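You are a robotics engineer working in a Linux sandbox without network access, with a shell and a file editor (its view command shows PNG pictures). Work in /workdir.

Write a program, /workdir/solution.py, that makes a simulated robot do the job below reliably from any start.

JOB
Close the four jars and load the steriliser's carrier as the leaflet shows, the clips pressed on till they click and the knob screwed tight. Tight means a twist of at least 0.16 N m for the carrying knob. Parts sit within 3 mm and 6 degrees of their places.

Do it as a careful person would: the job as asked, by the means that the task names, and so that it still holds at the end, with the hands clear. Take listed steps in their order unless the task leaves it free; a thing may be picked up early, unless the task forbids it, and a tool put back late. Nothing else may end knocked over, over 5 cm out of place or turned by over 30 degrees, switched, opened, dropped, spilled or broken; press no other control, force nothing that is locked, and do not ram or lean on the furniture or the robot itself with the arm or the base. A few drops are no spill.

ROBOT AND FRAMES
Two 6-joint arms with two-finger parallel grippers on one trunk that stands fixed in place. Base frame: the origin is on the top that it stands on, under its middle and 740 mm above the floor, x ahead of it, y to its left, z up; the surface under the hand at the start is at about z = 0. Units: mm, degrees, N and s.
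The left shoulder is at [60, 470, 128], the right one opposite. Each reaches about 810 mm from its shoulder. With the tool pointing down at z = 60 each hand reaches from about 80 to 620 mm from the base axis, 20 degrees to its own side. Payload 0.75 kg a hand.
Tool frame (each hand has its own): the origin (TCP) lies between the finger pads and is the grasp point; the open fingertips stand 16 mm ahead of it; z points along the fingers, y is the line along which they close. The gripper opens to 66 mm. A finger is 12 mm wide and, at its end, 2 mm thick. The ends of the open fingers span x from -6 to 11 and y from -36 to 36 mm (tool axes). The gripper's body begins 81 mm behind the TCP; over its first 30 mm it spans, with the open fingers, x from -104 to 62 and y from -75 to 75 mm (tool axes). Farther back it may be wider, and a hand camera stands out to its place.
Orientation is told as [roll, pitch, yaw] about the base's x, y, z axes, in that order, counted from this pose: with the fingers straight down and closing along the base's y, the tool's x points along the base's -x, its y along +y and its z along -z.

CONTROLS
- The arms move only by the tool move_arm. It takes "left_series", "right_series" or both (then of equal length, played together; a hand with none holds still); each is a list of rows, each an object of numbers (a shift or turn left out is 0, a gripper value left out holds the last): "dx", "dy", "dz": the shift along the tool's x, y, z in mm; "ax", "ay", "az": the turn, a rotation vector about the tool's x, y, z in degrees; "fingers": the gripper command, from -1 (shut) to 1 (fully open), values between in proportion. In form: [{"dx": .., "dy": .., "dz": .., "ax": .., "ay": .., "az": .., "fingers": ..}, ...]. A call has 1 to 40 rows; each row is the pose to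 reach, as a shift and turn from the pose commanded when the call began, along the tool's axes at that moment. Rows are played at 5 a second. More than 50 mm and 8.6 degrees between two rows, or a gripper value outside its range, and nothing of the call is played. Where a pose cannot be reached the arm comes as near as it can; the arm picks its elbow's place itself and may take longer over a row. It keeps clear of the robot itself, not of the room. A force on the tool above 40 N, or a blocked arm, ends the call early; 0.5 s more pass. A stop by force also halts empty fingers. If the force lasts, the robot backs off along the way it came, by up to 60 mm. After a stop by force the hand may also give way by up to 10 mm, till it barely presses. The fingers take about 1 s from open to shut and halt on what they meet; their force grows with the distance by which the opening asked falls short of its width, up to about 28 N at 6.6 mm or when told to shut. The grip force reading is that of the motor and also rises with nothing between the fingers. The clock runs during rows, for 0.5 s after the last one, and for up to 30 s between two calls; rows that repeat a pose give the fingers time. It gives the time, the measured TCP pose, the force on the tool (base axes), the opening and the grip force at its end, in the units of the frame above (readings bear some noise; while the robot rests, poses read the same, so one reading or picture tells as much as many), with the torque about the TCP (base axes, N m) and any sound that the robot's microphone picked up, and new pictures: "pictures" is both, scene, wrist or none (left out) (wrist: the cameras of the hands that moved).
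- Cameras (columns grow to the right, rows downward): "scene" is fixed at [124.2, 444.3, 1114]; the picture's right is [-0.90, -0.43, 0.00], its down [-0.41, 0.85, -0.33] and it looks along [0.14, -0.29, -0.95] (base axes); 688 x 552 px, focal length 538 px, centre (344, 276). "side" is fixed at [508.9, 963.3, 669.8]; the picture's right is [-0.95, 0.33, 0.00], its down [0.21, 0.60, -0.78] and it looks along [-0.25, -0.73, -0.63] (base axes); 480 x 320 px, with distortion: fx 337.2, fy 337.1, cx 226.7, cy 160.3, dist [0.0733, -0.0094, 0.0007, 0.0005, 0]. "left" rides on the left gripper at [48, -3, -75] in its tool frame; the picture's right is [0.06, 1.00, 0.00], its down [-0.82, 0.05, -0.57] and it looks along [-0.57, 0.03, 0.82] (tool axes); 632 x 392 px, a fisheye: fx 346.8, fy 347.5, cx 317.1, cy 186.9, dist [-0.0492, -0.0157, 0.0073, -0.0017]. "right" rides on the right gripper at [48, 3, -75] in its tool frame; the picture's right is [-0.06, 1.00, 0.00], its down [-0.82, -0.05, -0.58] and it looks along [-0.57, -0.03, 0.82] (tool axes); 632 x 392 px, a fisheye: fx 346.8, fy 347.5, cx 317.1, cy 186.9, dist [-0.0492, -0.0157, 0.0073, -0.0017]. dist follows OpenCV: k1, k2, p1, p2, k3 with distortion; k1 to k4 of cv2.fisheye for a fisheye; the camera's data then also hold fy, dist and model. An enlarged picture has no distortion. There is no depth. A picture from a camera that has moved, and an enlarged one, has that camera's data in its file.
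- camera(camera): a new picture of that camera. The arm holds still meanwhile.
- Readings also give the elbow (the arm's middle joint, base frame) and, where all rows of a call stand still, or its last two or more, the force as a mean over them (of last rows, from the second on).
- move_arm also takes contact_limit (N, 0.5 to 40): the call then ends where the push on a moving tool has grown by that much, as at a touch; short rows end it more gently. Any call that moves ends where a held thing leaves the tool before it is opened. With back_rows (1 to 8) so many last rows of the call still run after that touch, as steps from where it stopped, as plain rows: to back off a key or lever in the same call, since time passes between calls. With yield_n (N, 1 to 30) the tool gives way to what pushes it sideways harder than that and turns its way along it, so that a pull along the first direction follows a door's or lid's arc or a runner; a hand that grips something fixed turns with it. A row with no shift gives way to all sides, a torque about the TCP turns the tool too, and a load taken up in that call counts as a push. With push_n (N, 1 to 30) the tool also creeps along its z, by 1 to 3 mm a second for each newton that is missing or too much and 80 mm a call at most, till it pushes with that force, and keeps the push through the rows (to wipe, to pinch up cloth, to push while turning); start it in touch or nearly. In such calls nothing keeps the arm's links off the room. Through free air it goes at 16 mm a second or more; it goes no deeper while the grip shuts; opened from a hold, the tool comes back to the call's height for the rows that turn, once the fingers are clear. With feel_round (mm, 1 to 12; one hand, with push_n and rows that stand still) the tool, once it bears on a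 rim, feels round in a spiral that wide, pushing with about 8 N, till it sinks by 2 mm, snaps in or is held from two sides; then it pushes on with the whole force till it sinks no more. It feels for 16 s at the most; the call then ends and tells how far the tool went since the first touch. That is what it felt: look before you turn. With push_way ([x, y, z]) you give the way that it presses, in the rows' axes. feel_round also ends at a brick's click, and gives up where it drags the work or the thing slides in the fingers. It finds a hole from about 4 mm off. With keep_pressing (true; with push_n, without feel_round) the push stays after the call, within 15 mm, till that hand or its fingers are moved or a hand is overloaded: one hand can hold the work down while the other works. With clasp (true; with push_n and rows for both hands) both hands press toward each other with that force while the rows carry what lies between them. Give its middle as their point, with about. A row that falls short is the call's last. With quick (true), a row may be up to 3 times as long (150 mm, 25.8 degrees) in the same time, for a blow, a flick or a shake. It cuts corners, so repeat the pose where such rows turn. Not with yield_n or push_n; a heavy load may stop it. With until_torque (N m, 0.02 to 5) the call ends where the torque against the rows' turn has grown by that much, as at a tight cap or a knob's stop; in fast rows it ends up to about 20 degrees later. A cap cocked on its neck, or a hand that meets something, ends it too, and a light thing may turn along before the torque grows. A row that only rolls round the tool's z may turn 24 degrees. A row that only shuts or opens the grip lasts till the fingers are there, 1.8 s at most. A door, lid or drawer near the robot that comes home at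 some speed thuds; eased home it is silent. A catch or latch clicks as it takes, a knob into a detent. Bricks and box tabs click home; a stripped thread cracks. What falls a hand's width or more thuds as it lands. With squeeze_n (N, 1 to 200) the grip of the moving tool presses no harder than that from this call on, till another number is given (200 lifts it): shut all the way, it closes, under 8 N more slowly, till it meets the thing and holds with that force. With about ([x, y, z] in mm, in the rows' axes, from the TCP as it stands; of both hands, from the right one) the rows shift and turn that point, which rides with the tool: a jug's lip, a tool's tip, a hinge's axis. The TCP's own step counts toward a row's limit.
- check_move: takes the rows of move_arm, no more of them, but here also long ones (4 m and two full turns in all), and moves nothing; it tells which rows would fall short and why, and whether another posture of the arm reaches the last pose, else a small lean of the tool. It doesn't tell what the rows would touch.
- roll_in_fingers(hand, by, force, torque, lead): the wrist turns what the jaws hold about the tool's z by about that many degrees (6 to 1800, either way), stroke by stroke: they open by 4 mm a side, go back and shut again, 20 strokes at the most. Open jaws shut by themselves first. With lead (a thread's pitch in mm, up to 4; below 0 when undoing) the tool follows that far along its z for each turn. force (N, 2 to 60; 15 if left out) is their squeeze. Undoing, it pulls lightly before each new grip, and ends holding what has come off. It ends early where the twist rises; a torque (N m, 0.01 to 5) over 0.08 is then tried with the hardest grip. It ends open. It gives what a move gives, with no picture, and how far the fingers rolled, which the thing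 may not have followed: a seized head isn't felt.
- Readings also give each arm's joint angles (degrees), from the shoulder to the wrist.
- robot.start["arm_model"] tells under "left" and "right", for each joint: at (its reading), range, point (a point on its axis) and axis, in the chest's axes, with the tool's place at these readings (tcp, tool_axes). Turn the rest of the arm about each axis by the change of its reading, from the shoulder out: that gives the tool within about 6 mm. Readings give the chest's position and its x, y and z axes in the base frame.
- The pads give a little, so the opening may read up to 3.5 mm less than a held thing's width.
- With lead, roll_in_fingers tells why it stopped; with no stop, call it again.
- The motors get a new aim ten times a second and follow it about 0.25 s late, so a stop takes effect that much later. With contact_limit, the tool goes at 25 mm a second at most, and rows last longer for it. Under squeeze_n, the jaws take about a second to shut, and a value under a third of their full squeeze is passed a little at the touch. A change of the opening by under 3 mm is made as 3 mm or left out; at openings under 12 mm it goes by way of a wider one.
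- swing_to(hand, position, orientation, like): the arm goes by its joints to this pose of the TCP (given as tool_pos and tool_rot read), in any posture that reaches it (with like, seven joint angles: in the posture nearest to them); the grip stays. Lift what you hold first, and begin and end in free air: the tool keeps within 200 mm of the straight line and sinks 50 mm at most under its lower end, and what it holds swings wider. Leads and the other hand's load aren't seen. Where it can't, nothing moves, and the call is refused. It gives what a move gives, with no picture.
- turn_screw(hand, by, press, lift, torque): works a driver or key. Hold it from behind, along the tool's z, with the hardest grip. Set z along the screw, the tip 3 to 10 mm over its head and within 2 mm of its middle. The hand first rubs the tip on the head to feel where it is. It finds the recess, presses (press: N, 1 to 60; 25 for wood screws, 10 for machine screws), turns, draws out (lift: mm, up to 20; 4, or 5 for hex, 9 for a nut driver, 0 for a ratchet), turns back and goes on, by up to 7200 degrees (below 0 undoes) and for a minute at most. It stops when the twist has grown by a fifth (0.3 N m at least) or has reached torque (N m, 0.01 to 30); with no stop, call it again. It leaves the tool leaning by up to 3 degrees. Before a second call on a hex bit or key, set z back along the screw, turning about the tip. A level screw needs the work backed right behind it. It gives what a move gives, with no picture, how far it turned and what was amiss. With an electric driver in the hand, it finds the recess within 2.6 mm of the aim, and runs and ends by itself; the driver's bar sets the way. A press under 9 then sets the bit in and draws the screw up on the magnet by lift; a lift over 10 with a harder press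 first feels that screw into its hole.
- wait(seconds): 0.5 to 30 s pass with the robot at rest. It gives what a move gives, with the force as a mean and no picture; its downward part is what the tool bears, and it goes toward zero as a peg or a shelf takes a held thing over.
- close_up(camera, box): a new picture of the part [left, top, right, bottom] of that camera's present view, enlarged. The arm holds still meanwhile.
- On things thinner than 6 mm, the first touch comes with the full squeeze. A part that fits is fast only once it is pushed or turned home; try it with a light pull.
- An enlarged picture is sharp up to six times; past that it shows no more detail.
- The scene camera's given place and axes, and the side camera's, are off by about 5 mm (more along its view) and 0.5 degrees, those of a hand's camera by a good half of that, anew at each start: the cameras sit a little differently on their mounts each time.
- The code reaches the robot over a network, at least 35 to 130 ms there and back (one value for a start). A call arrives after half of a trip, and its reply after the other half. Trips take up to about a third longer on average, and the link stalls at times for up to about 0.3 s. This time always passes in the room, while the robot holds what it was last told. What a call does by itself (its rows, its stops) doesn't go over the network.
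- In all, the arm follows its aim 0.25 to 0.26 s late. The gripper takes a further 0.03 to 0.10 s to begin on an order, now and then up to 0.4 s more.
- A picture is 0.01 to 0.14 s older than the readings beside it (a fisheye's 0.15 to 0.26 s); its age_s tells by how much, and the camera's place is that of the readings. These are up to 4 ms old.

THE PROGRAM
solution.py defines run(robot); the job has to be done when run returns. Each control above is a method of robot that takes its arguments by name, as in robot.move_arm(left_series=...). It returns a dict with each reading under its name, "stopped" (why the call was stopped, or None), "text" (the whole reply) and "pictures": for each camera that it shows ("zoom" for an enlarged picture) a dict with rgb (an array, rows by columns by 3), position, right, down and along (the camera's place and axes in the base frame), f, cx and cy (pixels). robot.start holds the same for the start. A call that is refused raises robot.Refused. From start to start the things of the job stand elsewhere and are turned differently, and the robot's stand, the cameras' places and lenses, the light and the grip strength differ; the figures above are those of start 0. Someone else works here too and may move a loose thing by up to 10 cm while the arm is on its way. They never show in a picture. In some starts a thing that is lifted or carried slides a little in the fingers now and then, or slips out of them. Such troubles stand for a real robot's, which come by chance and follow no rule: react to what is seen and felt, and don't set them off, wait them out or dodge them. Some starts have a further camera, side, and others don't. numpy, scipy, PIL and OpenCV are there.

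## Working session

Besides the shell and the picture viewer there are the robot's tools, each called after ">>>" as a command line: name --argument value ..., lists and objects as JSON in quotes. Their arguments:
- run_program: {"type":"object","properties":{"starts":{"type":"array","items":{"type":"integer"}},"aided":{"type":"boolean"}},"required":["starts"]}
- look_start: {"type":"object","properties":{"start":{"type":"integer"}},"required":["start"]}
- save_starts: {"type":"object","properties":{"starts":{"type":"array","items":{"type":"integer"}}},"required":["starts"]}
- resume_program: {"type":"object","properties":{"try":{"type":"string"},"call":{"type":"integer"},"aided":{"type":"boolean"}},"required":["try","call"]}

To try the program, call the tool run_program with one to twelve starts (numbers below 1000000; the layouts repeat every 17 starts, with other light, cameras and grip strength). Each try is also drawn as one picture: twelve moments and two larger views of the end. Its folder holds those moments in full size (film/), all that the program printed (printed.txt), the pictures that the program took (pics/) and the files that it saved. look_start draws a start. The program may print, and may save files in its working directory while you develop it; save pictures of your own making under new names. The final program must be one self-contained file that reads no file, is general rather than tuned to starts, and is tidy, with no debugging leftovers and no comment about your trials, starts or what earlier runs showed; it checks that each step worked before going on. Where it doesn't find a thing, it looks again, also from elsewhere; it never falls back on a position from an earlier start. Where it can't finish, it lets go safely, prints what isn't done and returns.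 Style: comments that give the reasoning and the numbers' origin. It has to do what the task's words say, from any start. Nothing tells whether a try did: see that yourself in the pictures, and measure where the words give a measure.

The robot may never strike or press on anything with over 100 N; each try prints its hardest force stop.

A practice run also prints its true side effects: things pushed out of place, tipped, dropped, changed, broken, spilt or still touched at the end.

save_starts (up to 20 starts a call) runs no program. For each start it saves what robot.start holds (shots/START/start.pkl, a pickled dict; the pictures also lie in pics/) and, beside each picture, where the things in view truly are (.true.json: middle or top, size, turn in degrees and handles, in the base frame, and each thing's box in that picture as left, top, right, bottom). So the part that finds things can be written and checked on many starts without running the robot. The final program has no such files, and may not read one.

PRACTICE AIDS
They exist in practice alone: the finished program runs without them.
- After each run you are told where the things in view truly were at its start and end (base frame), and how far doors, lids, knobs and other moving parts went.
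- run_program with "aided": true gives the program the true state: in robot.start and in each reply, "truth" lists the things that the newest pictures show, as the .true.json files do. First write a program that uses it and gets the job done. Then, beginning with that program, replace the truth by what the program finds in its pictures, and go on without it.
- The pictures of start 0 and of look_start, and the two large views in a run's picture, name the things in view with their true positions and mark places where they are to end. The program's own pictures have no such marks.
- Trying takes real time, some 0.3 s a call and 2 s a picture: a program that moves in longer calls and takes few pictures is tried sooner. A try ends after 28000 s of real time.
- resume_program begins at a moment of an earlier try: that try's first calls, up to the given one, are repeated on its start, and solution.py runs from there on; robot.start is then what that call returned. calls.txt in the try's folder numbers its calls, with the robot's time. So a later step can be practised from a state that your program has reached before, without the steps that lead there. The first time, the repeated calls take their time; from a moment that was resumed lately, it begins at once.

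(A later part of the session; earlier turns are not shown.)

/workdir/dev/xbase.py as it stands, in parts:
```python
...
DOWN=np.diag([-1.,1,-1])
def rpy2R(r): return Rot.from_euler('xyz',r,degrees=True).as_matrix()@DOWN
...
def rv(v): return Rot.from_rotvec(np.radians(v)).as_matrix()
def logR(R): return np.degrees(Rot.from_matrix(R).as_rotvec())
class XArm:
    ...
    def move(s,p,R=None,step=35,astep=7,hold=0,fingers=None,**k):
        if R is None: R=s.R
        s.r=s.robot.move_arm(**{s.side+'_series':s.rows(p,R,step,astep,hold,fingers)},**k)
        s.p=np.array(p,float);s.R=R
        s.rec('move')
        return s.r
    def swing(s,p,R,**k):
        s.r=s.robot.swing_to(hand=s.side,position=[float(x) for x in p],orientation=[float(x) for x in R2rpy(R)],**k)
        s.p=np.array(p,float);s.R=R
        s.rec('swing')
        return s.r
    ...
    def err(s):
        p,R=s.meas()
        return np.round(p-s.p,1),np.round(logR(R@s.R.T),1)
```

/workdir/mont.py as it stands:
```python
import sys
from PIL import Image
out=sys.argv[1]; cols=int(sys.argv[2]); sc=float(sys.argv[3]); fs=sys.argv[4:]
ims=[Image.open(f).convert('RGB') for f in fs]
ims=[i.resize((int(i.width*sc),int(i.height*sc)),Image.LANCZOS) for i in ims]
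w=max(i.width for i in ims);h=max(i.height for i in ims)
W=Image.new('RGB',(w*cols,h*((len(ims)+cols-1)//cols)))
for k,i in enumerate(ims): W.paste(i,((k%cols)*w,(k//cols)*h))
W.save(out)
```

>>> run_program --starts '[4]'

```text
start 4: the program ran to its end; ended at 71 s after 74 calls; force stops 0; side effects: none; picture: runs/004_start4/film.png
truly, at the start (base frame, mm): jar carrier middle [372.0, 97.0, 74.0], turned -96.0 degrees; cherry jar middle [141.0, 320.0, 41.0], turned -96.0 degrees; rubber seal middle [301.0, -118.0, 18.0], turned -179.0 degrees; glass lid middle [186.0, 31.0, 9.0], turned -58.0 degrees; bean jar middle [453.0, 310.0, 41.0], turned -170.0 degrees; rubber seal middle [302.0, -202.0, 18.0], turned -179.0 degrees; glass lid middle [326.0, 317.0, 9.0], turned -81.0 degrees; mirabelle jar middle [471.0, 407.0, 41.0], turned 145.0 degrees; rubber seal middle [303.0, -286.0, 18.0], turned -179.0 degrees; glass lid middle [222.0, 476.0, 9.0], turned -133.0 degrees; damson jar middle [642.0, -10.0, 41.0], turned -17.0 degrees; rubber seal middle [304.0, -370.0, 18.0], turned -179.0 degrees; glass lid middle [350.0, 433.0, 9.0], turned -136.0 degrees; preserving thermometer middle [610.0, -116.0, 98.0], turned -108.0 degrees; spring clip middle [203.0, -296.0, 7.0], turned 111.0 degrees; spring clip middle [493.0, -152.0, 7.0], turned 17.0 degrees
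truly, at the end (base frame, mm): jar carrier middle [372.0, 97.0, 74.0], turned -96.0 degrees; cherry jar middle [141.0, 320.0, 41.0], turned -96.0 degrees; rubber seal middle [301.0, -118.0, 18.0], turned -179.0 degrees; glass lid middle [186.0, 31.0, 9.0], turned -58.0 degrees; bean jar middle [453.0, 310.0, 41.0], turned -170.0 degrees; rubber seal middle [302.0, -202.0, 18.0], turned -179.0 degrees; glass lid middle [326.0, 317.0, 9.0], turned -81.0 degrees; mirabelle jar middle [471.0, 407.0, 41.0], turned 145.0 degrees; rubber seal middle [303.0, -286.0, 18.0], turned -179.0 degrees; glass lid middle [222.0, 476.0, 9.0], turned -133.0 degrees; damson jar middle [642.0, -10.0, 41.0], turned -17.0 degrees; rubber seal middle [304.0, -370.0, 18.0], turned -179.0 degrees; glass lid middle [350.0, 433.0, 9.0], turned -136.0 degrees; preserving thermometer middle [610.0, -116.0, 98.0], turned -108.0 degrees; spring clip middle [203.0, -296.0, 7.0], turned 111.0 degrees; spring clip middle [493.0, -152.0, 7.0], turned 17.0 degrees
```

```bash
cd /workdir; cat runs/*_start4/out.txt | sed 's/array//g; s/, /,/g'
```

```text
t: 1.2
left_tool_pos: [306.4,175.9,244.3]
left_tool_rot: [0.6,0.5,-0.2]
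left_wrist_force: [2.9,-4.5,3.7]
left_wrist_torque: [0.15,0.11,0.01]
left_grip_width: 66.1
left_finger_force: 0.0
left_joint angles: [50.1,5.4,0.0,80.3,0.0,95.2,49.8]
left_elbow: [116.1,403.3,421.0]
right_tool_pos: [334.1,-297.7,293.5]
right_tool_rot: [-0.6,0.7,0.0]
right_wrist_force: [7.5,5.1,4.3]
right_wrist_torque: [0.05,-0.19,-0.03]
right_grip_width: 66.1
right_finger_force: 0.0
right_joint angles: [32.2,-5.0,0.0,83.2,-0.1,102.8,32.1]
right_elbow: [88.1,-452.1,431.9]
chest position: [0.1,0.1,128.0]
chest axes: [[1.0,-0.0001,0.0],[0.0001,1.0,0.0],[0.0,0.0,1.0]]
(([ 4.1, 2.3,-6.5]),([-0.6, 0.7, 0. ]))
[330,-300,200] [0,0,0] (([-0.2,-0.7,-4.6]),([-0.7, 0.9, 0.1])) [6.5,5.0,2.5] 2.4
[330,-300,300] [0,0,0] (([-1.7,-1.8,-5.2]),([-0.5, 0.6, 0. ])) [-5.8,-3.9,-5.5] 3.5
[400,-300,300] [0,0,0] (([-1.4,-0.7,-5.2]),([-0.5, 0.8, 0. ])) [-8.0,-3.7,-6.4] 4.5
[330,-300,300] [0,0,0] (([ 4.3, 0.7,-5.1]),([-0.7, 1. , 0.1])) [7.8,4.5,5.6] 5.5
[330,-350,300] [0,0,0] (([ 2.6, 1.4,-5.9]),([-0.6, 1.1, 0. ])) [8.5,4.1,5.3] 6.4
[330,-300,300] [0,0,0] (([-0.9,-0.7,-6.1]),([-0.6, 0.8, 0.1])) [-6.2,-3.3,-6.7] 7.4
[330,-300,300] [0,0,90] (([ 0.6,-0.2,-4.9]),([-0.7, 0.7,-0.4])) [0.5,-0.2,1.1] 10.7
[330,-300,300] [0,0,0] (([ 0.5,-0.2,-4.9]),([-0.7, 0.8, 0.3])) [-3.6,-2.2,-3.2] 13.9
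[330,-300,300] [0,-30,0] (([ 0.4, 2.5,-5.9]),([-0.6, 1.3, 0.2])) [5.9,4.5,5.3] 15.4
[330,-300,300] [0,0,0] (([-0.9,-0.3,-5.4]),([-0.7, 0.4, 0.2])) [-6.2,-3.3,-5.5] 17.0
[330,-300,300] [30,0,0] (([ 3.1,-1.2,-6.2]),([-0.9, 1.2,-0.1])) [8.6,1.0,5.4] 18.5
[330,-300,300] [0,0,0] (([-0.7,-0.9,-4.5]),([-0.1, 0.8,-0.1])) [-6.5,-4.7,-6.5] 20.1
[550,-200,300] [0,0,0] (([-73.4,-31.8, -7. ]),([-0.4, 0.8, 0. ])) [-7.2,-3.9,-3.2] 21.8
[330,-300,300] [0,0,0] (([-69.8,-32.2, -3.5]),([-0.2, 0.4,-0.1])) [5.2,3.1,4.2] 23.8
t: 23.8
left_tool_pos: [306.2,176.2,244.1]
left_tool_rot: [0.6,0.5,-0.2]
left_wrist_force: [-0.2,-0.3,0.2]
left_wrist_torque: [-0.01,0.01,-0.02]
left_grip_width: 66.1
left_finger_force: 0.0
left_joint angles: [50.1,5.3,0.0,80.4,0.0,95.1,49.8]
left_elbow: [116.1,403.3,421.0]
right_tool_pos: [260.2,-332.2,296.5]
right_tool_rot: [-0.2,0.4,-0.1]
right_wrist_force: [5.2,3.1,4.2]
right_wrist_torque: [0.19,-0.1,0.03]
right_grip_width: 66.1
right_finger_force: 0.1
right_joint angles: [34.5,-20.2,0.0,97.5,0.1,103.2,34.6]
right_elbow: [21.0,-497.0,429.9]
right joints allow a turn about the tool's z of: [140.0,-210.0]
chest position: [0.1,0.1,128.0]
chest axes: [[1.0,0.0,0.0],[0.0,1.0,0.0],[0.0,0.0,1.0]]
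[ 331. -300.  300.] [ 259.2 -332.4  295.3] [-0.3  0.6 -0.1] [3.5,1.5,1.0] [34.5,-20.3,0.0,97.8,0.1,103.2,34.6]
[ 332. -300.  300.] [ 259.2 -332.4  295.3] [-0.3  0.6 -0.1] [5.1,2.3,5.0] [34.5,-20.3,0.0,97.8,0.1,103.2,34.6]
[ 333. -300.  300.] [ 259.2 -332.4  295.2] [-0.3  0.6 -0.1] [2.5,1.8,3.7] [34.5,-20.3,0.0,97.8,0.1,103.2,34.6]
[ 334. -300.  300.] [ 259.3 -332.4  295.2] [-0.3  0.6 -0.1] [0.0,0.5,1.4] [34.5,-20.3,0.0,97.8,0.1,103.2,34.6]
[ 335. -300.  300.] [ 259.4 -332.4  295.1] [-0.3  0.6 -0.1] [-1.7,-1.5,-1.1] [34.5,-20.3,0.0,97.8,0.1,103.1,34.6]
[ 336. -300.  300.] [ 260.1 -332.9  295. ] [-0.3  0.6 -0.1] [-2.6,-1.4,-1.5] [34.3,-20.3,0.0,97.8,0.1,103.1,34.4]
[ 337. -300.  300.] [ 261.7 -333.8  294.1] [-0.4  0.7 -0.1] [-5.2,-2.8,-5.1] [34.0,-20.0,0.0,97.8,0.1,103.1,34.1]
[ 338. -300.  300.] [ 262.2 -333.5  293.9] [-0.4  0.7 -0.1] [-5.2,-2.3,-4.1] [34.0,-19.9,0.0,97.8,0.1,103.0,34.1]
[ 337. -300.  300.] [ 262.2 -333.2  293.9] [-0.4  0.7 -0.1] [-3.2,-2.0,-3.0] [34.0,-19.9,0.0,97.8,0.1,103.0,34.1]
[ 336. -300.  300.] [ 262.2 -333.2  293.9] [-0.4  0.7 -0.1] [1.4,0.6,0.2] [34.0,-19.9,0.0,97.7,0.1,103.0,34.1]
[ 335. -300.  300.] [ 262.2 -333.1  294. ] [-0.4  0.7 -0.2] [2.7,1.6,1.7] [34.0,-19.9,0.0,97.7,0.1,103.0,34.2]
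[ 334. -300.  300.] [ 261.9 -332.6  293.8] [-0.4  0.7 -0.2] [4.1,2.5,3.9] [34.2,-19.9,0.0,97.7,0.1,103.0,34.3]
[ 333. -300.  300.] [ 261.4 -331.9  294. ] [-0.4  0.7 -0.2] [4.3,2.7,2.4] [34.4,-19.9,0.0,97.8,0.1,103.0,34.5]
[ 332. -300.  300.] [ 261.3 -332.   294. ] [-0.4  0.7 -0.2] [4.8,2.5,1.1] [34.4,-19.9,0.0,97.8,0.1,103.0,34.5]
[ 331. -300.  300.] [ 260.4 -331.7  294.1] [-0.4  0.7 -0.1] [5.1,3.1,1.2] [34.6,-20.0,0.0,97.8,0.1,103.1,34.7]
[ 330. -300.  300.] [ 259.7 -331.1  294.1] [-0.4  0.7 -0.1] [5.3,2.7,2.5] [34.7,-20.1,0.0,97.8,0.1,103.1,34.8]
[ 330. -299.  300.] [ 259.6 -331.1  294.1] [-0.4  0.7 -0.1] [5.3,3.1,3.8] [34.7,-20.1,0.0,97.8,0.1,103.1,34.8]
[ 330. -298.  300.] [ 259.  -330.4  294.2] [-0.4  0.7 -0.2] [4.3,3.4,2.7] [35.0,-20.1,0.0,97.8,0.1,103.1,35.1]
[ 330. -297.  300.] [ 258.3 -329.8  294.3] [-0.4  0.7 -0.2] [4.2,1.4,2.6] [35.2,-20.1,0.0,97.8,0.1,103.1,35.3]
[ 330. -296.  300.] [ 257.6 -328.8  294.3] [-0.4  0.7 -0.2] [1.4,-0.1,0.4] [35.5,-20.1,0.0,97.8,0.1,103.1,35.6]
[ 330. -295.  300.] [ 257.  -327.9  294.4] [-0.4  0.7 -0.2] [1.4,-0.6,0.7] [35.7,-20.1,0.0,97.8,0.1,103.1,35.9]
[ 330. -294.  300.] [ 256.7 -327.2  294.2] [-0.4  0.7 -0.2] [1.2,0.9,0.8] [35.9,-20.1,0.0,97.9,0.1,103.1,36.1]
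[ 330. -293.  300.] [ 256.1 -326.5  294.4] [-0.4  0.7 -0.2] [-0.2,-1.8,-1.9] [36.2,-20.1,0.0,97.8,0.1,103.1,36.3]
[ 330. -292.  300.] [ 256.  -326.2  294.4] [-0.4  0.6 -0.2] [-2.9,-2.7,-4.0] [36.2,-20.1,0.0,97.8,0.1,103.1,36.3]
[ 330. -293.  300.] [ 256.1 -326.2  294.5] [-0.4  0.6 -0.1] [-2.4,-1.8,-2.2] [36.2,-20.1,0.0,97.8,0.1,103.1,36.4]
[ 330. -294.  300.] [ 256.1 -326.2  294.6] [-0.4  0.6 -0.2] [-1.1,0.2,-1.7] [36.2,-20.1,0.0,97.8,0.1,103.1,36.4]
[ 330. -295.  300.] [ 256.3 -326.4  294.6] [-0.4  0.6 -0.1] [0.6,0.0,0.6] [36.2,-20.1,0.0,97.8,0.1,103.1,36.2]
[ 330. -296.  300.] [ 257.  -327.2  294.5] [-0.4  0.6 -0.1] [2.1,2.8,3.9] [35.9,-20.1,0.0,97.8,0.1,103.1,36.0]
[ 330. -297.  300.] [ 257.6 -327.9  294.4] [-0.4  0.6 -0.1] [4.9,4.0,5.1] [35.7,-20.1,0.0,97.8,0.1,103.0,35.8]
[ 330. -298.  300.] [ 258.2 -329.3  293.9] [-0.4  0.6 -0.1] [5.2,5.0,6.1] [35.3,-20.1,0.0,97.9,0.0,103.0,35.4]
[ 330. -299.  300.] [ 258.4 -330.   294.2] [-0.4  0.6 -0.1] [5.6,4.2,5.4] [35.2,-20.2,0.0,97.9,0.0,103.0,35.2]
[ 330. -300.  300.] [ 258.4 -331.1  293.2] [-0.5  0.7 -0.1] [5.3,4.4,5.2] [35.0,-20.3,0.0,98.1,0.0,103.0,35.1]
[ 330. -300.  301.] [ 258.1 -331.3  293.5] [-0.4  0.7 -0.1] [4.9,3.4,3.4] [35.0,-20.4,0.0,98.2,0.0,103.0,35.1]
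[ 330. -300.  302.] [ 257.4 -331.8  294. ] [-0.6  0.8 -0.1] [1.9,0.8,-0.6] [35.0,-20.4,0.0,98.2,0.0,103.2,35.1]
[ 330. -300.  303.] [ 257.1 -332.4  293.7] [-0.6  0.9 -0.1] [-1.2,0.8,-3.6] [34.9,-20.4,0.0,98.2,0.0,103.4,34.9]
[ 330. -300.  304.] [ 256.7 -332.7  294.6] [-0.7  1.  -0.1] [-1.0,-0.2,-5.7] [34.8,-20.4,0.0,98.0,0.0,103.7,34.9]
[ 330. -300.  305.] [ 256.8 -332.9  295.3] [-0.7  1.  -0.1] [-1.1,-1.6,-5.1] [34.8,-20.4,0.0,97.9,0.0,103.8,34.9]
[ 330. -300.  306.] [ 257. -333.  297.] [-0.6  0.9 -0.1] [-3.2,-1.7,-6.1] [34.8,-20.4,0.0,97.5,0.0,104.0,34.9]
[ 330. -300.  307.] [ 256.3 -333.2  298.5] [-0.6  0.9 -0.1] [-2.1,-1.9,-6.9] [34.8,-20.4,0.0,97.3,0.0,104.3,34.9]
[ 330. -300.  308.] [ 256.4 -333.3  299.5] [-0.6  0.9 -0.1] [-2.8,-1.1,-6.0] [34.8,-20.4,0.0,97.1,0.0,104.4,34.9]
[ 330. -300.  307.] [ 256.4 -333.3  299.9] [-0.6  0.8 -0.1] [-2.7,-2.5,-6.0] [34.8,-20.4,0.0,97.0,0.0,104.5,34.9]
[ 330. -300.  306.] [ 256.7 -333.1  300. ] [-0.5  0.7 -0.1] [-0.7,-1.7,0.2] [34.8,-20.4,0.0,97.0,0.0,104.4,34.9]
[ 330. -300.  305.] [ 257.1 -332.8  300. ] [-0.4  0.6 -0.1] [1.8,2.7,2.7] [34.8,-20.4,0.0,97.0,0.0,104.2,34.9]
[ 330. -300.  304.] [ 257.8 -332.4  299.9] [-0.3  0.5 -0.1] [4.0,1.8,4.9] [34.8,-20.4,0.0,97.0,0.0,104.0,34.9]
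[ 330. -300.  303.] [ 257.7 -332.3  298.5] [-0.4  0.5 -0.1] [4.6,2.3,6.4] [34.8,-20.4,0.0,97.3,0.0,103.8,34.9]
[ 330. -300.  302.] [ 257.7 -332.3  297.7] [-0.4  0.6 -0.1] [4.1,2.7,5.3] [34.8,-20.4,0.0,97.5,0.0,103.7,34.9]
[ 330. -300.  301.] [ 257.6 -332.3  296.7] [-0.4  0.6 -0.1] [4.9,2.7,5.7] [34.8,-20.4,0.0,97.7,0.0,103.5,34.9]
[ 330. -300.  300.] [ 258.1 -332.2  295.5] [-0.4  0.6 -0.1] [5.0,3.3,4.6] [34.9,-20.5,0.0,97.9,0.0,103.3,34.9]
right hand would fall short: row 2 (row 2: the arm is stretched; short by 305.0 mm and 0.0 degrees; no clear posture reaches the last pose from here)
{'stopped': None,'right hand would fall short': 'row 2 (row 2: the arm is stretched; short by 305.0 mm and 0.0 degrees; no clear posture reaches the last pose from here)','pictures': {}}
0.5 50.1 0.1 61.0
0.5 50.1 0.1 61.7
0 33.0 0.1 63.1
0 33.0 0.0 63.9
-0.5 17.1 0.0 65.0
-0.5 17.1 0.0 65.9
-1 0.0 25.9 67.0
-1 0.0 26.0 67.8
1 66.1 0.2 69.8
1 66.1 0.0 70.5
t: 70.5
left_tool_pos: [306.2,176.3,244.4]
left_tool_rot: [0.6,0.4,-0.2]
left_wrist_force: [0.5,0.4,-0.6]
left_mean force: [0.4,0.11,-0.08]
left_wrist_torque: [0.0,0.03,0.0]
left_grip_width: 66.1
left_finger_force: 0.1
left_joint angles: [50.1,5.3,0.0,80.4,0.0,95.1,49.8]
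left_elbow: [116.1,403.3,421.0]
right_tool_pos: [258.0,-332.7,294.1]
right_tool_rot: [-0.6,0.5,-0.1]
right_wrist_force: [1.1,0.2,1.2]
right_mean force: [0.8,0.81,1.38]
right_wrist_torque: [-0.04,0.04,0.0]
right_grip_width: 66.1
right_finger_force: 0.0
right_joint angles: [34.9,-20.5,0.0,98.3,-0.1,103.1,34.9]
right_elbow: [19.0,-498.0,430.1]
right joints allow a turn about the tool's z of: [140.0,-210.0]
chest position: [0.1,0.1,128.0]
chest axes: [[1.0,0.0,0.0],[0.0,1.0,0.0],[0.0,0.0,1.0]]
```

```bash
cd /workdir
cat >> dev/xbase.py <<'E'
def Rx(a): return rv([a,0,0])
def Ry(a): return rv([0,a,0])
def Rz(a): return rv([0,0,a])
LINK=np.array([[0,0,1.],[0,1,0],[-1,0,0]])
SH={'left':np.array([60,470,128.]),'right':np.array([60,-470,128.])}
SG={'left':np.array([-1,1,1,-1,1,-1.]),'right':np.ones(6)}
def q6(r,side): return np.array(r[side+'_joint angles'])[[0,1,3,4,5,6]]*SG[side]
def fk(side,q):
    R=Rz(q[0])@Ry(q[1]);p=SH[side]+R@[59.55,0,300]
    R=R@Ry(q[2]-90);p=p+R@[300,0,0]
    R=R@Rx(q[3])@Ry(q[4])@Rx(q[5])
    return p+R@[200,0,0],R@LINK
def ik(side,p,R):
    w=np.array(p)-200*R[:,2]-SH[side]
    az=np.degrees(np.arctan2(w[1],w[0]));r=np.hypot(w[0],w[1]);d=np.hypot(r,w[2])
    L=np.hypot(59.55,300);off=np.degrees(np.arctan2(59.55,300))
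    c=(d*d-L*L-300**2)/(2*L*300)
    if abs(c)>1: return None
    e=np.degrees(np.arccos(c))
    q2=np.degrees(np.arctan2(r,w[2])-np.arctan2(300*np.sin(np.radians(e)),L+300*c))-off
    q3=e+off
    M=(Rz(az)@Ry(q2+q3-90)).T@R@LINK.T
    a,b,c=Rot.from_matrix(M).as_euler('XYX',degrees=True)
    return np.array([az,q2,q3,a,b,c])
def toolR(az,tilt,flip=False):
    "fingers lean by tilt toward azimuth az; camera behind/below unless flip"
    return Rz(az)@Ry(-tilt)@DOWN@(Rz(180) if flip else np.eye(3))
CAMP={'left':np.array([48,-3,-75.]),'right':np.array([48,3,-75.])}
E
cat > dev/t1.py <<'E'
exec(open('dev/xbase.py').read())
for s in range(4):
    d=pickle.load(open(f'shots/{s}/start.pkl','rb'))
    for side in ('left','right'):
        q=np.array(d['arm_model'][side]['at'])[[0,1,3,4,5,6]]*SG[side]
        p,R=fk(side,q);pm=np.array(d[side+'_tool_pos']);Rm=rpy2R(d[side+'_tool_rot'])
        c=d['pictures'][side]
        print(np.round(p-pm,2),np.round(logR(R@Rm.T),2),np.round(ik(side,pm,Rm)-q,2),np.round(Rm.T@(c['position']-pm),1),np.round(Rm.T@c['along'],3),np.round(Rm.T@c['right'],3),c['f'],c['cx'],c['cy'],c['rgb'].shape)
E
python3 dev/t1.py
```

```text
[-0.16  0.13 -0.4 ] [-0.02  0.08 -0.07] [-0.04  0.02 -0.1   0.07  0.03 -0.1 ] [ 47.2  -1.3 -75.7] [-0.574  0.035  0.818] [ 0.06   0.998 -0.001] 346.8 317.1 186.9 (392, 632, 3)
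[-0.17 -0.   -0.24] [-0.    0.02  0.07] [-0.01  0.03 -0.1  -0.01  0.06  0.05] [ 46.8   2.6 -75.8] [-0.575 -0.033  0.818] [-0.058  0.998 -0.001] 346.8 317.1 186.9 (392, 632, 3)
[-0.    0.01 -0.37] [ 0.    0.02 -0.  ] [-0.01  0.01 -0.09  0.01  0.07 -0.01] [ 48.6  -2.7 -75.6] [-0.575  0.035  0.817] [ 0.06   0.998 -0.   ] 346.8 317.1 186.9 (392, 632, 3)
[-0.08  0.   -0.3 ] [0.03 0.   0.08] [ 0.    0.03 -0.09 -0.02  0.08  0.08] [ 47.7   3.5 -75.7] [-0.575 -0.034  0.817] [-0.06   0.998 -0.001] 346.8 317.1 186.9 (392, 632, 3)
[-0.18 -0.32 -0.26] [-0.01  0.01 -0.05] [ 0.03 -0.03  0.    0.02  0.03 -0.02] [ 49.3  -3.5 -75.8] [-0.574  0.034  0.818] [0.061 0.998 0.001] 346.8 317.1 186.9 (392, 632, 3)
[-0.11 -0.23 -0.2 ] [-0.05  0.09 -0.02] [ 0.02 -0.01 -0.02 -0.04 -0.06  0.01] [ 48.1   3.6 -76. ] [-0.573 -0.035  0.819] [-0.06   0.998  0.001] 346.8 317.1 186.9 (392, 632, 3)
[-0.13 -0.08 -0.22] [-0.05  0.09 -0.1 ] [-0.03 -0.01 -0.04  0.1   0.02 -0.12] [ 47.6  -4.3 -75.9] [-0.574  0.032  0.818] [0.06  0.998 0.002] 346.8 317.1 186.9 (392, 632, 3)
[-0.13 -0.04 -0.19] [0.04 0.05 0.09] [ 0.01  0.06 -0.14 -0.06  0.08  0.09] [ 48.6   2.6 -75.9] [-0.575 -0.034  0.818] [-0.058  0.998  0.001] 346.8 317.1 186.9 (392, 632, 3)
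```

```bash
cd /workdir; cat >> dev/xbase.py <<'E'
class Cam:
    def __init__(s,d):
        s.rgb=d.get('rgb');s.p=np.array(d['position'],float)
        R=np.array([d['right'],d['down'],d['along']],float).T
        u,_,v=np.linalg.svd(R);s.R=u@v
        s.f=np.array([d['f'],d.get('fy',d['f'])]);s.c=np.array([d['cx'],d['cy']]);s.model=d.get('model');s.k=d.get('dist')
    def pix(s,X):
        X=np.asarray(X,float)
        if s.model=='fisheye':
            r=np.hypot(X[...,0],X[...,1])+1e-12;t=np.arctan2(r,X[...,2]);t2=t*t;k=s.k
            return X[...,:2]*(t*(1+t2*(k[0]+t2*(k[1]+t2*(k[2]+t2*k[3]))))/r)[...,None]*s.f+s.c
        return X[...,:2]/np.maximum(X[...,2:],1e-3)*s.f+s.c
    def proj(s,P): return s.pix((np.asarray(P,float)-s.p)@s.R)
    def ray(s,uv):
        x=(np.asarray(uv,float)-s.c)/s.f
        if s.model=='fisheye':
            d=np.hypot(x[...,0],x[...,1])+1e-12;t=d.copy();k=s.k
            for _ in range(12):
                t2=t*t;t=d/(1+t2*(k[0]+t2*(k[1]+t2*(k[2]+t2*k[3]))))
            v=np.concatenate([x*(np.sin(t)/d)[...,None],np.cos(t)[...,None]],-1)
        else:
            v=np.concatenate([x,np.ones_like(x[...,:1])],-1);v/=np.linalg.norm(v,axis=-1,keepdims=True)
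        return v@s.R.T
    def onz(s,uv,z):
        v=s.ray(uv);return s.p+v*((z-s.p[2])/v[...,2:])
def loadcam(path):
    import json
    d=json.load(open(path+'.json'));d['rgb']=np.array(Image.open(path+'.png').convert('RGB'));return Cam(d)
E
cat > dev/t1.py <<'E'
exec(open('dev/xbase.py').read())
c=loadcam('runs/002_start4/pics/012_zoom');print(c.f,c.onz([353,250],30))
c=loadcam('runs/002_start4/pics/010_zoom');print(c.f,c.onz([300,380],14),c.onz([335,115],14))
c=loadcam('runs/002_start4/pics/000_scene');print(c.onz([[83,185],[295,165],[262,220]],0))
E
python3 dev/t1.py
cat > dev/e2.py <<'E'
def run(robot):
    log=[];out=open('out.txt','w');Z={}
    def P(*a): print(*a,file=out,flush=True)
    L=XArm(robot,'left',log);R=XArm(robot,'right',log)
    def zoom(name,cam,box):
        r=robot.close_up(camera=cam,box=[int(b) for b in box]);Z[name]=r['pictures']['zoom'];Image.fromarray(Z[name]['rgb']).save('z_'+name+'.png')
    def view(A,name,tgt,back,z,tilt,half,az=None):
        if az is None: az=np.degrees(np.arctan2(tgt[1]-SH[A.side][1],tgt[0]-60))
        Rr=toolR(az,tilt);p=np.array([tgt[0],tgt[1],z])-back*Rz(az)[:,0]
        P(name,ik(A.side,p,Rr))
        A.move([p[0],p[1],230],Rr);A.move(p,Rr,hold=2,pictures='wrist');P(A.err(),A.r['stopped'])
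        Z[name+'_w']=A.r['pictures'][A.side]
        u=Cam(A.r['pictures'][A.side]).proj(tgt)
        zoom(name,A.side,[u[0]-half*1.6,max(0,u[1]-half),u[0]+half*1.6,u[1]+half])
        A.move([p[0],p[1],230],Rr)
    L.swing([300,480,260],toolR(0,0));R.swing([300,-420,260],toolR(0,0))
    r=robot.camera(camera='scene');Z['scene']=r['pictures']['scene']
    zoom('carrier','scene',[255,215,395,345])
    view(L,'jar',[453,310,55],55,85,50,95)
    view(L,'jar2',[471,407,55],50,110,30,95)
    view(L,'post',[372,97,135],70,150,50,50)
    view(L,'carr',[372,97,30],150,90,40,150)
    L.move([300,480,260],toolR(0,0))
    view(R,'lid',[186,31,9],55,35,50,80)
    view(R,'knob',[445,-415,15],50,40,50,70)
    view(R,'clip',[493,-152,7],45,50,25,90)
    view(R,'seal',[301,-118,18],60,60,45,80)
    view(R,'therm',[610,-116,100],140,130,50,150)
    # each gripper seen by the other camera
    for k,(yaw,f) in enumerate([(0,1),(90,1),(90,-1),(-90,-0.3)]):
        L.move([300,130,200],toolR(yaw-90,0),fingers=f,hold=4)
        R.move([300,-110,230],toolR(90,58),hold=2,pictures='wrist');Z[f'g{k}_w']=R.r['pictures']['right']
        zoom(f'g{k}','right',[190,90,450,330])
    pickle.dump((log,Z),open('data.pkl','wb'))
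E
cat dev/xbase.py dev/e2.py > solution.py
```

```text
[7536.9 7536.9] [ 465.74242991 -406.20135845   30.        ]
[2949.2 2949.2] [ 117.57673361 -262.3855958    14.        ] [ 212.91272611 -294.09875966   14.        ]
[[629.55129902 554.32363974   0.        ]
 [630.72719191 133.22914603   0.        ]
 [519.84195867 206.36968269   0.        ]]
```

```bash
cd /workdir; sed -i 's/\[445,-415,15\]/[463,-404,15]/' dev/e2.py; cat dev/xbase.py dev/e2.py > solution.py
```

```text
(no output)
```

>>> run_program --starts '[4]'

```text
start 4: the program ran to its end; ended at 83 s after 53 calls; force stops 0; side effects: none; picture: runs/005_start4/film.png
truly, at the start (base frame, mm): jar carrier middle [372.0, 97.0, 74.0], turned -96.0 degrees; cherry jar middle [141.0, 320.0, 41.0], turned -96.0 degrees; rubber seal middle [301.0, -118.0, 18.0], turned -179.0 degrees; glass lid middle [186.0, 31.0, 9.0], turned -58.0 degrees; bean jar middle [453.0, 310.0, 41.0], turned -170.0 degrees; rubber seal middle [302.0, -202.0, 18.0], turned -179.0 degrees; glass lid middle [326.0, 317.0, 9.0], turned -81.0 degrees; mirabelle jar middle [471.0, 407.0, 41.0], turned 145.0 degrees; rubber seal middle [303.0, -286.0, 18.0], turned -179.0 degrees; glass lid middle [222.0, 476.0, 9.0], turned -133.0 degrees; damson jar middle [642.0, -10.0, 41.0], turned -17.0 degrees; rubber seal middle [304.0, -370.0, 18.0], turned -179.0 degrees; glass lid middle [350.0, 433.0, 9.0], turned -136.0 degrees; preserving thermometer middle [610.0, -116.0, 98.0], turned -108.0 degrees; spring clip middle [203.0, -296.0, 7.0], turned 111.0 degrees; spring clip middle [493.0, -152.0, 7.0], turned 17.0 degrees
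truly, at the end (base frame, mm): jar carrier middle [372.0, 97.0, 74.0], turned -96.0 degrees; cherry jar middle [141.0, 320.0, 41.0], turned -96.0 degrees; rubber seal middle [301.0, -118.0, 18.0], turned -179.0 degrees; glass lid middle [186.0, 31.0, 9.0], turned -58.0 degrees; bean jar middle [453.0, 310.0, 41.0], turned -170.0 degrees; rubber seal middle [302.0, -202.0, 18.0], turned -179.0 degrees; glass lid middle [326.0, 317.0, 9.0], turned -81.0 degrees; mirabelle jar middle [471.0, 407.0, 41.0], turned 145.0 degrees; rubber seal middle [303.0, -286.0, 18.0], turned -179.0 degrees; glass lid middle [222.0, 476.0, 9.0], turned -133.0 degrees; damson jar middle [642.0, -10.0, 41.0], turned -17.0 degrees; rubber seal middle [304.0, -370.0, 18.0], turned -179.0 degrees; glass lid middle [350.0, 433.0, 9.0], turned -136.0 degrees; preserving thermometer middle [610.0, -116.0, 98.0], turned -108.0 degrees; spring clip middle [203.0, -296.0, 7.0], turned 111.0 degrees; spring clip middle [493.0, -152.0, 7.0], turned 17.0 degrees
```

```bash
cd /workdir; cd $(ls -d runs/*/ | tail -1); pwd; cat out.txt | sed 's/array//g; s/, /,/g'; python3 ../../mont.py /tmp/a.png 3 1 z_jar.png z_jar2.png z_post.png z_carr.png z_lid.png z_knob.png z_clip.png z_seal.png z_therm.png; python3 ../../mont.py /tmp/b.png 4 1 z_g?.png
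```

```text
/workdir/runs/005_start4
jar [ -22.15245145   -8.9396863   146.12085963 -180.            7.18117333
  180.        ]
(([-1.2,-0.1,-1.5]),([ 0.2, 0.4,-0.2])) None
jar2 [-8.71473287e+00 -1.00413671e+01  1.30169942e+02  7.48200423e-15
  2.98714252e+01 -1.26235963e-14]
(([-0.6, 0.2,-2.2]),([ 0.2, 0.5,-0.2])) None
post [-5.00888286e+01 -1.00360007e+01  1.31196155e+02 -1.97160977e-15
  8.83984582e+00  2.47930576e-15]
(([-1.1, 1.3,-1.8]),([0.6,0.2,0.1])) None
carr [-5.00888286e+01 -1.58646510e+01  1.45073105e+02 -3.46704417e-15
  1.07915465e+01  5.29299952e-15]
(([0.8,0.2,1.3]),([0.3,0.3,0.4])) None
lid [  75.8830583    13.94234089  129.58937223  180.           13.53171312
 -180.        ]
(([-0.8, 0.3,-0.6]),([-0.5, 0.2, 0.1])) None
knob [   9.3008611    -0.71874784  150.85587701 -180.           20.13712916
  180.        ]
(([-0.7, 2. ,-1.6]),([0. ,0.3,0.2])) None
clip [ 3.62939729e+01  1.90938609e+01  1.03307451e+02 -2.84553143e-15
  3.25986885e+01  3.77410215e-15]
(([-1.9,-1.4,-1.8]),([-0.2, 0.4,-0.2])) None
seal [  55.60215326   -4.97721956  145.21569595 -180.            5.23847639
  180.        ]
(([-0.5,-1.2,-0.9]),([-0.3, 0.2,-0.1])) None
therm [ 3.27668058e+01  8.85900848e+00  1.12628245e+02  2.06992985e-14
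  8.51274698e+00 -2.42766501e-14]
(([-1. , 1.1,-2.6]),([-0.3, 0.5, 0. ])) None
```

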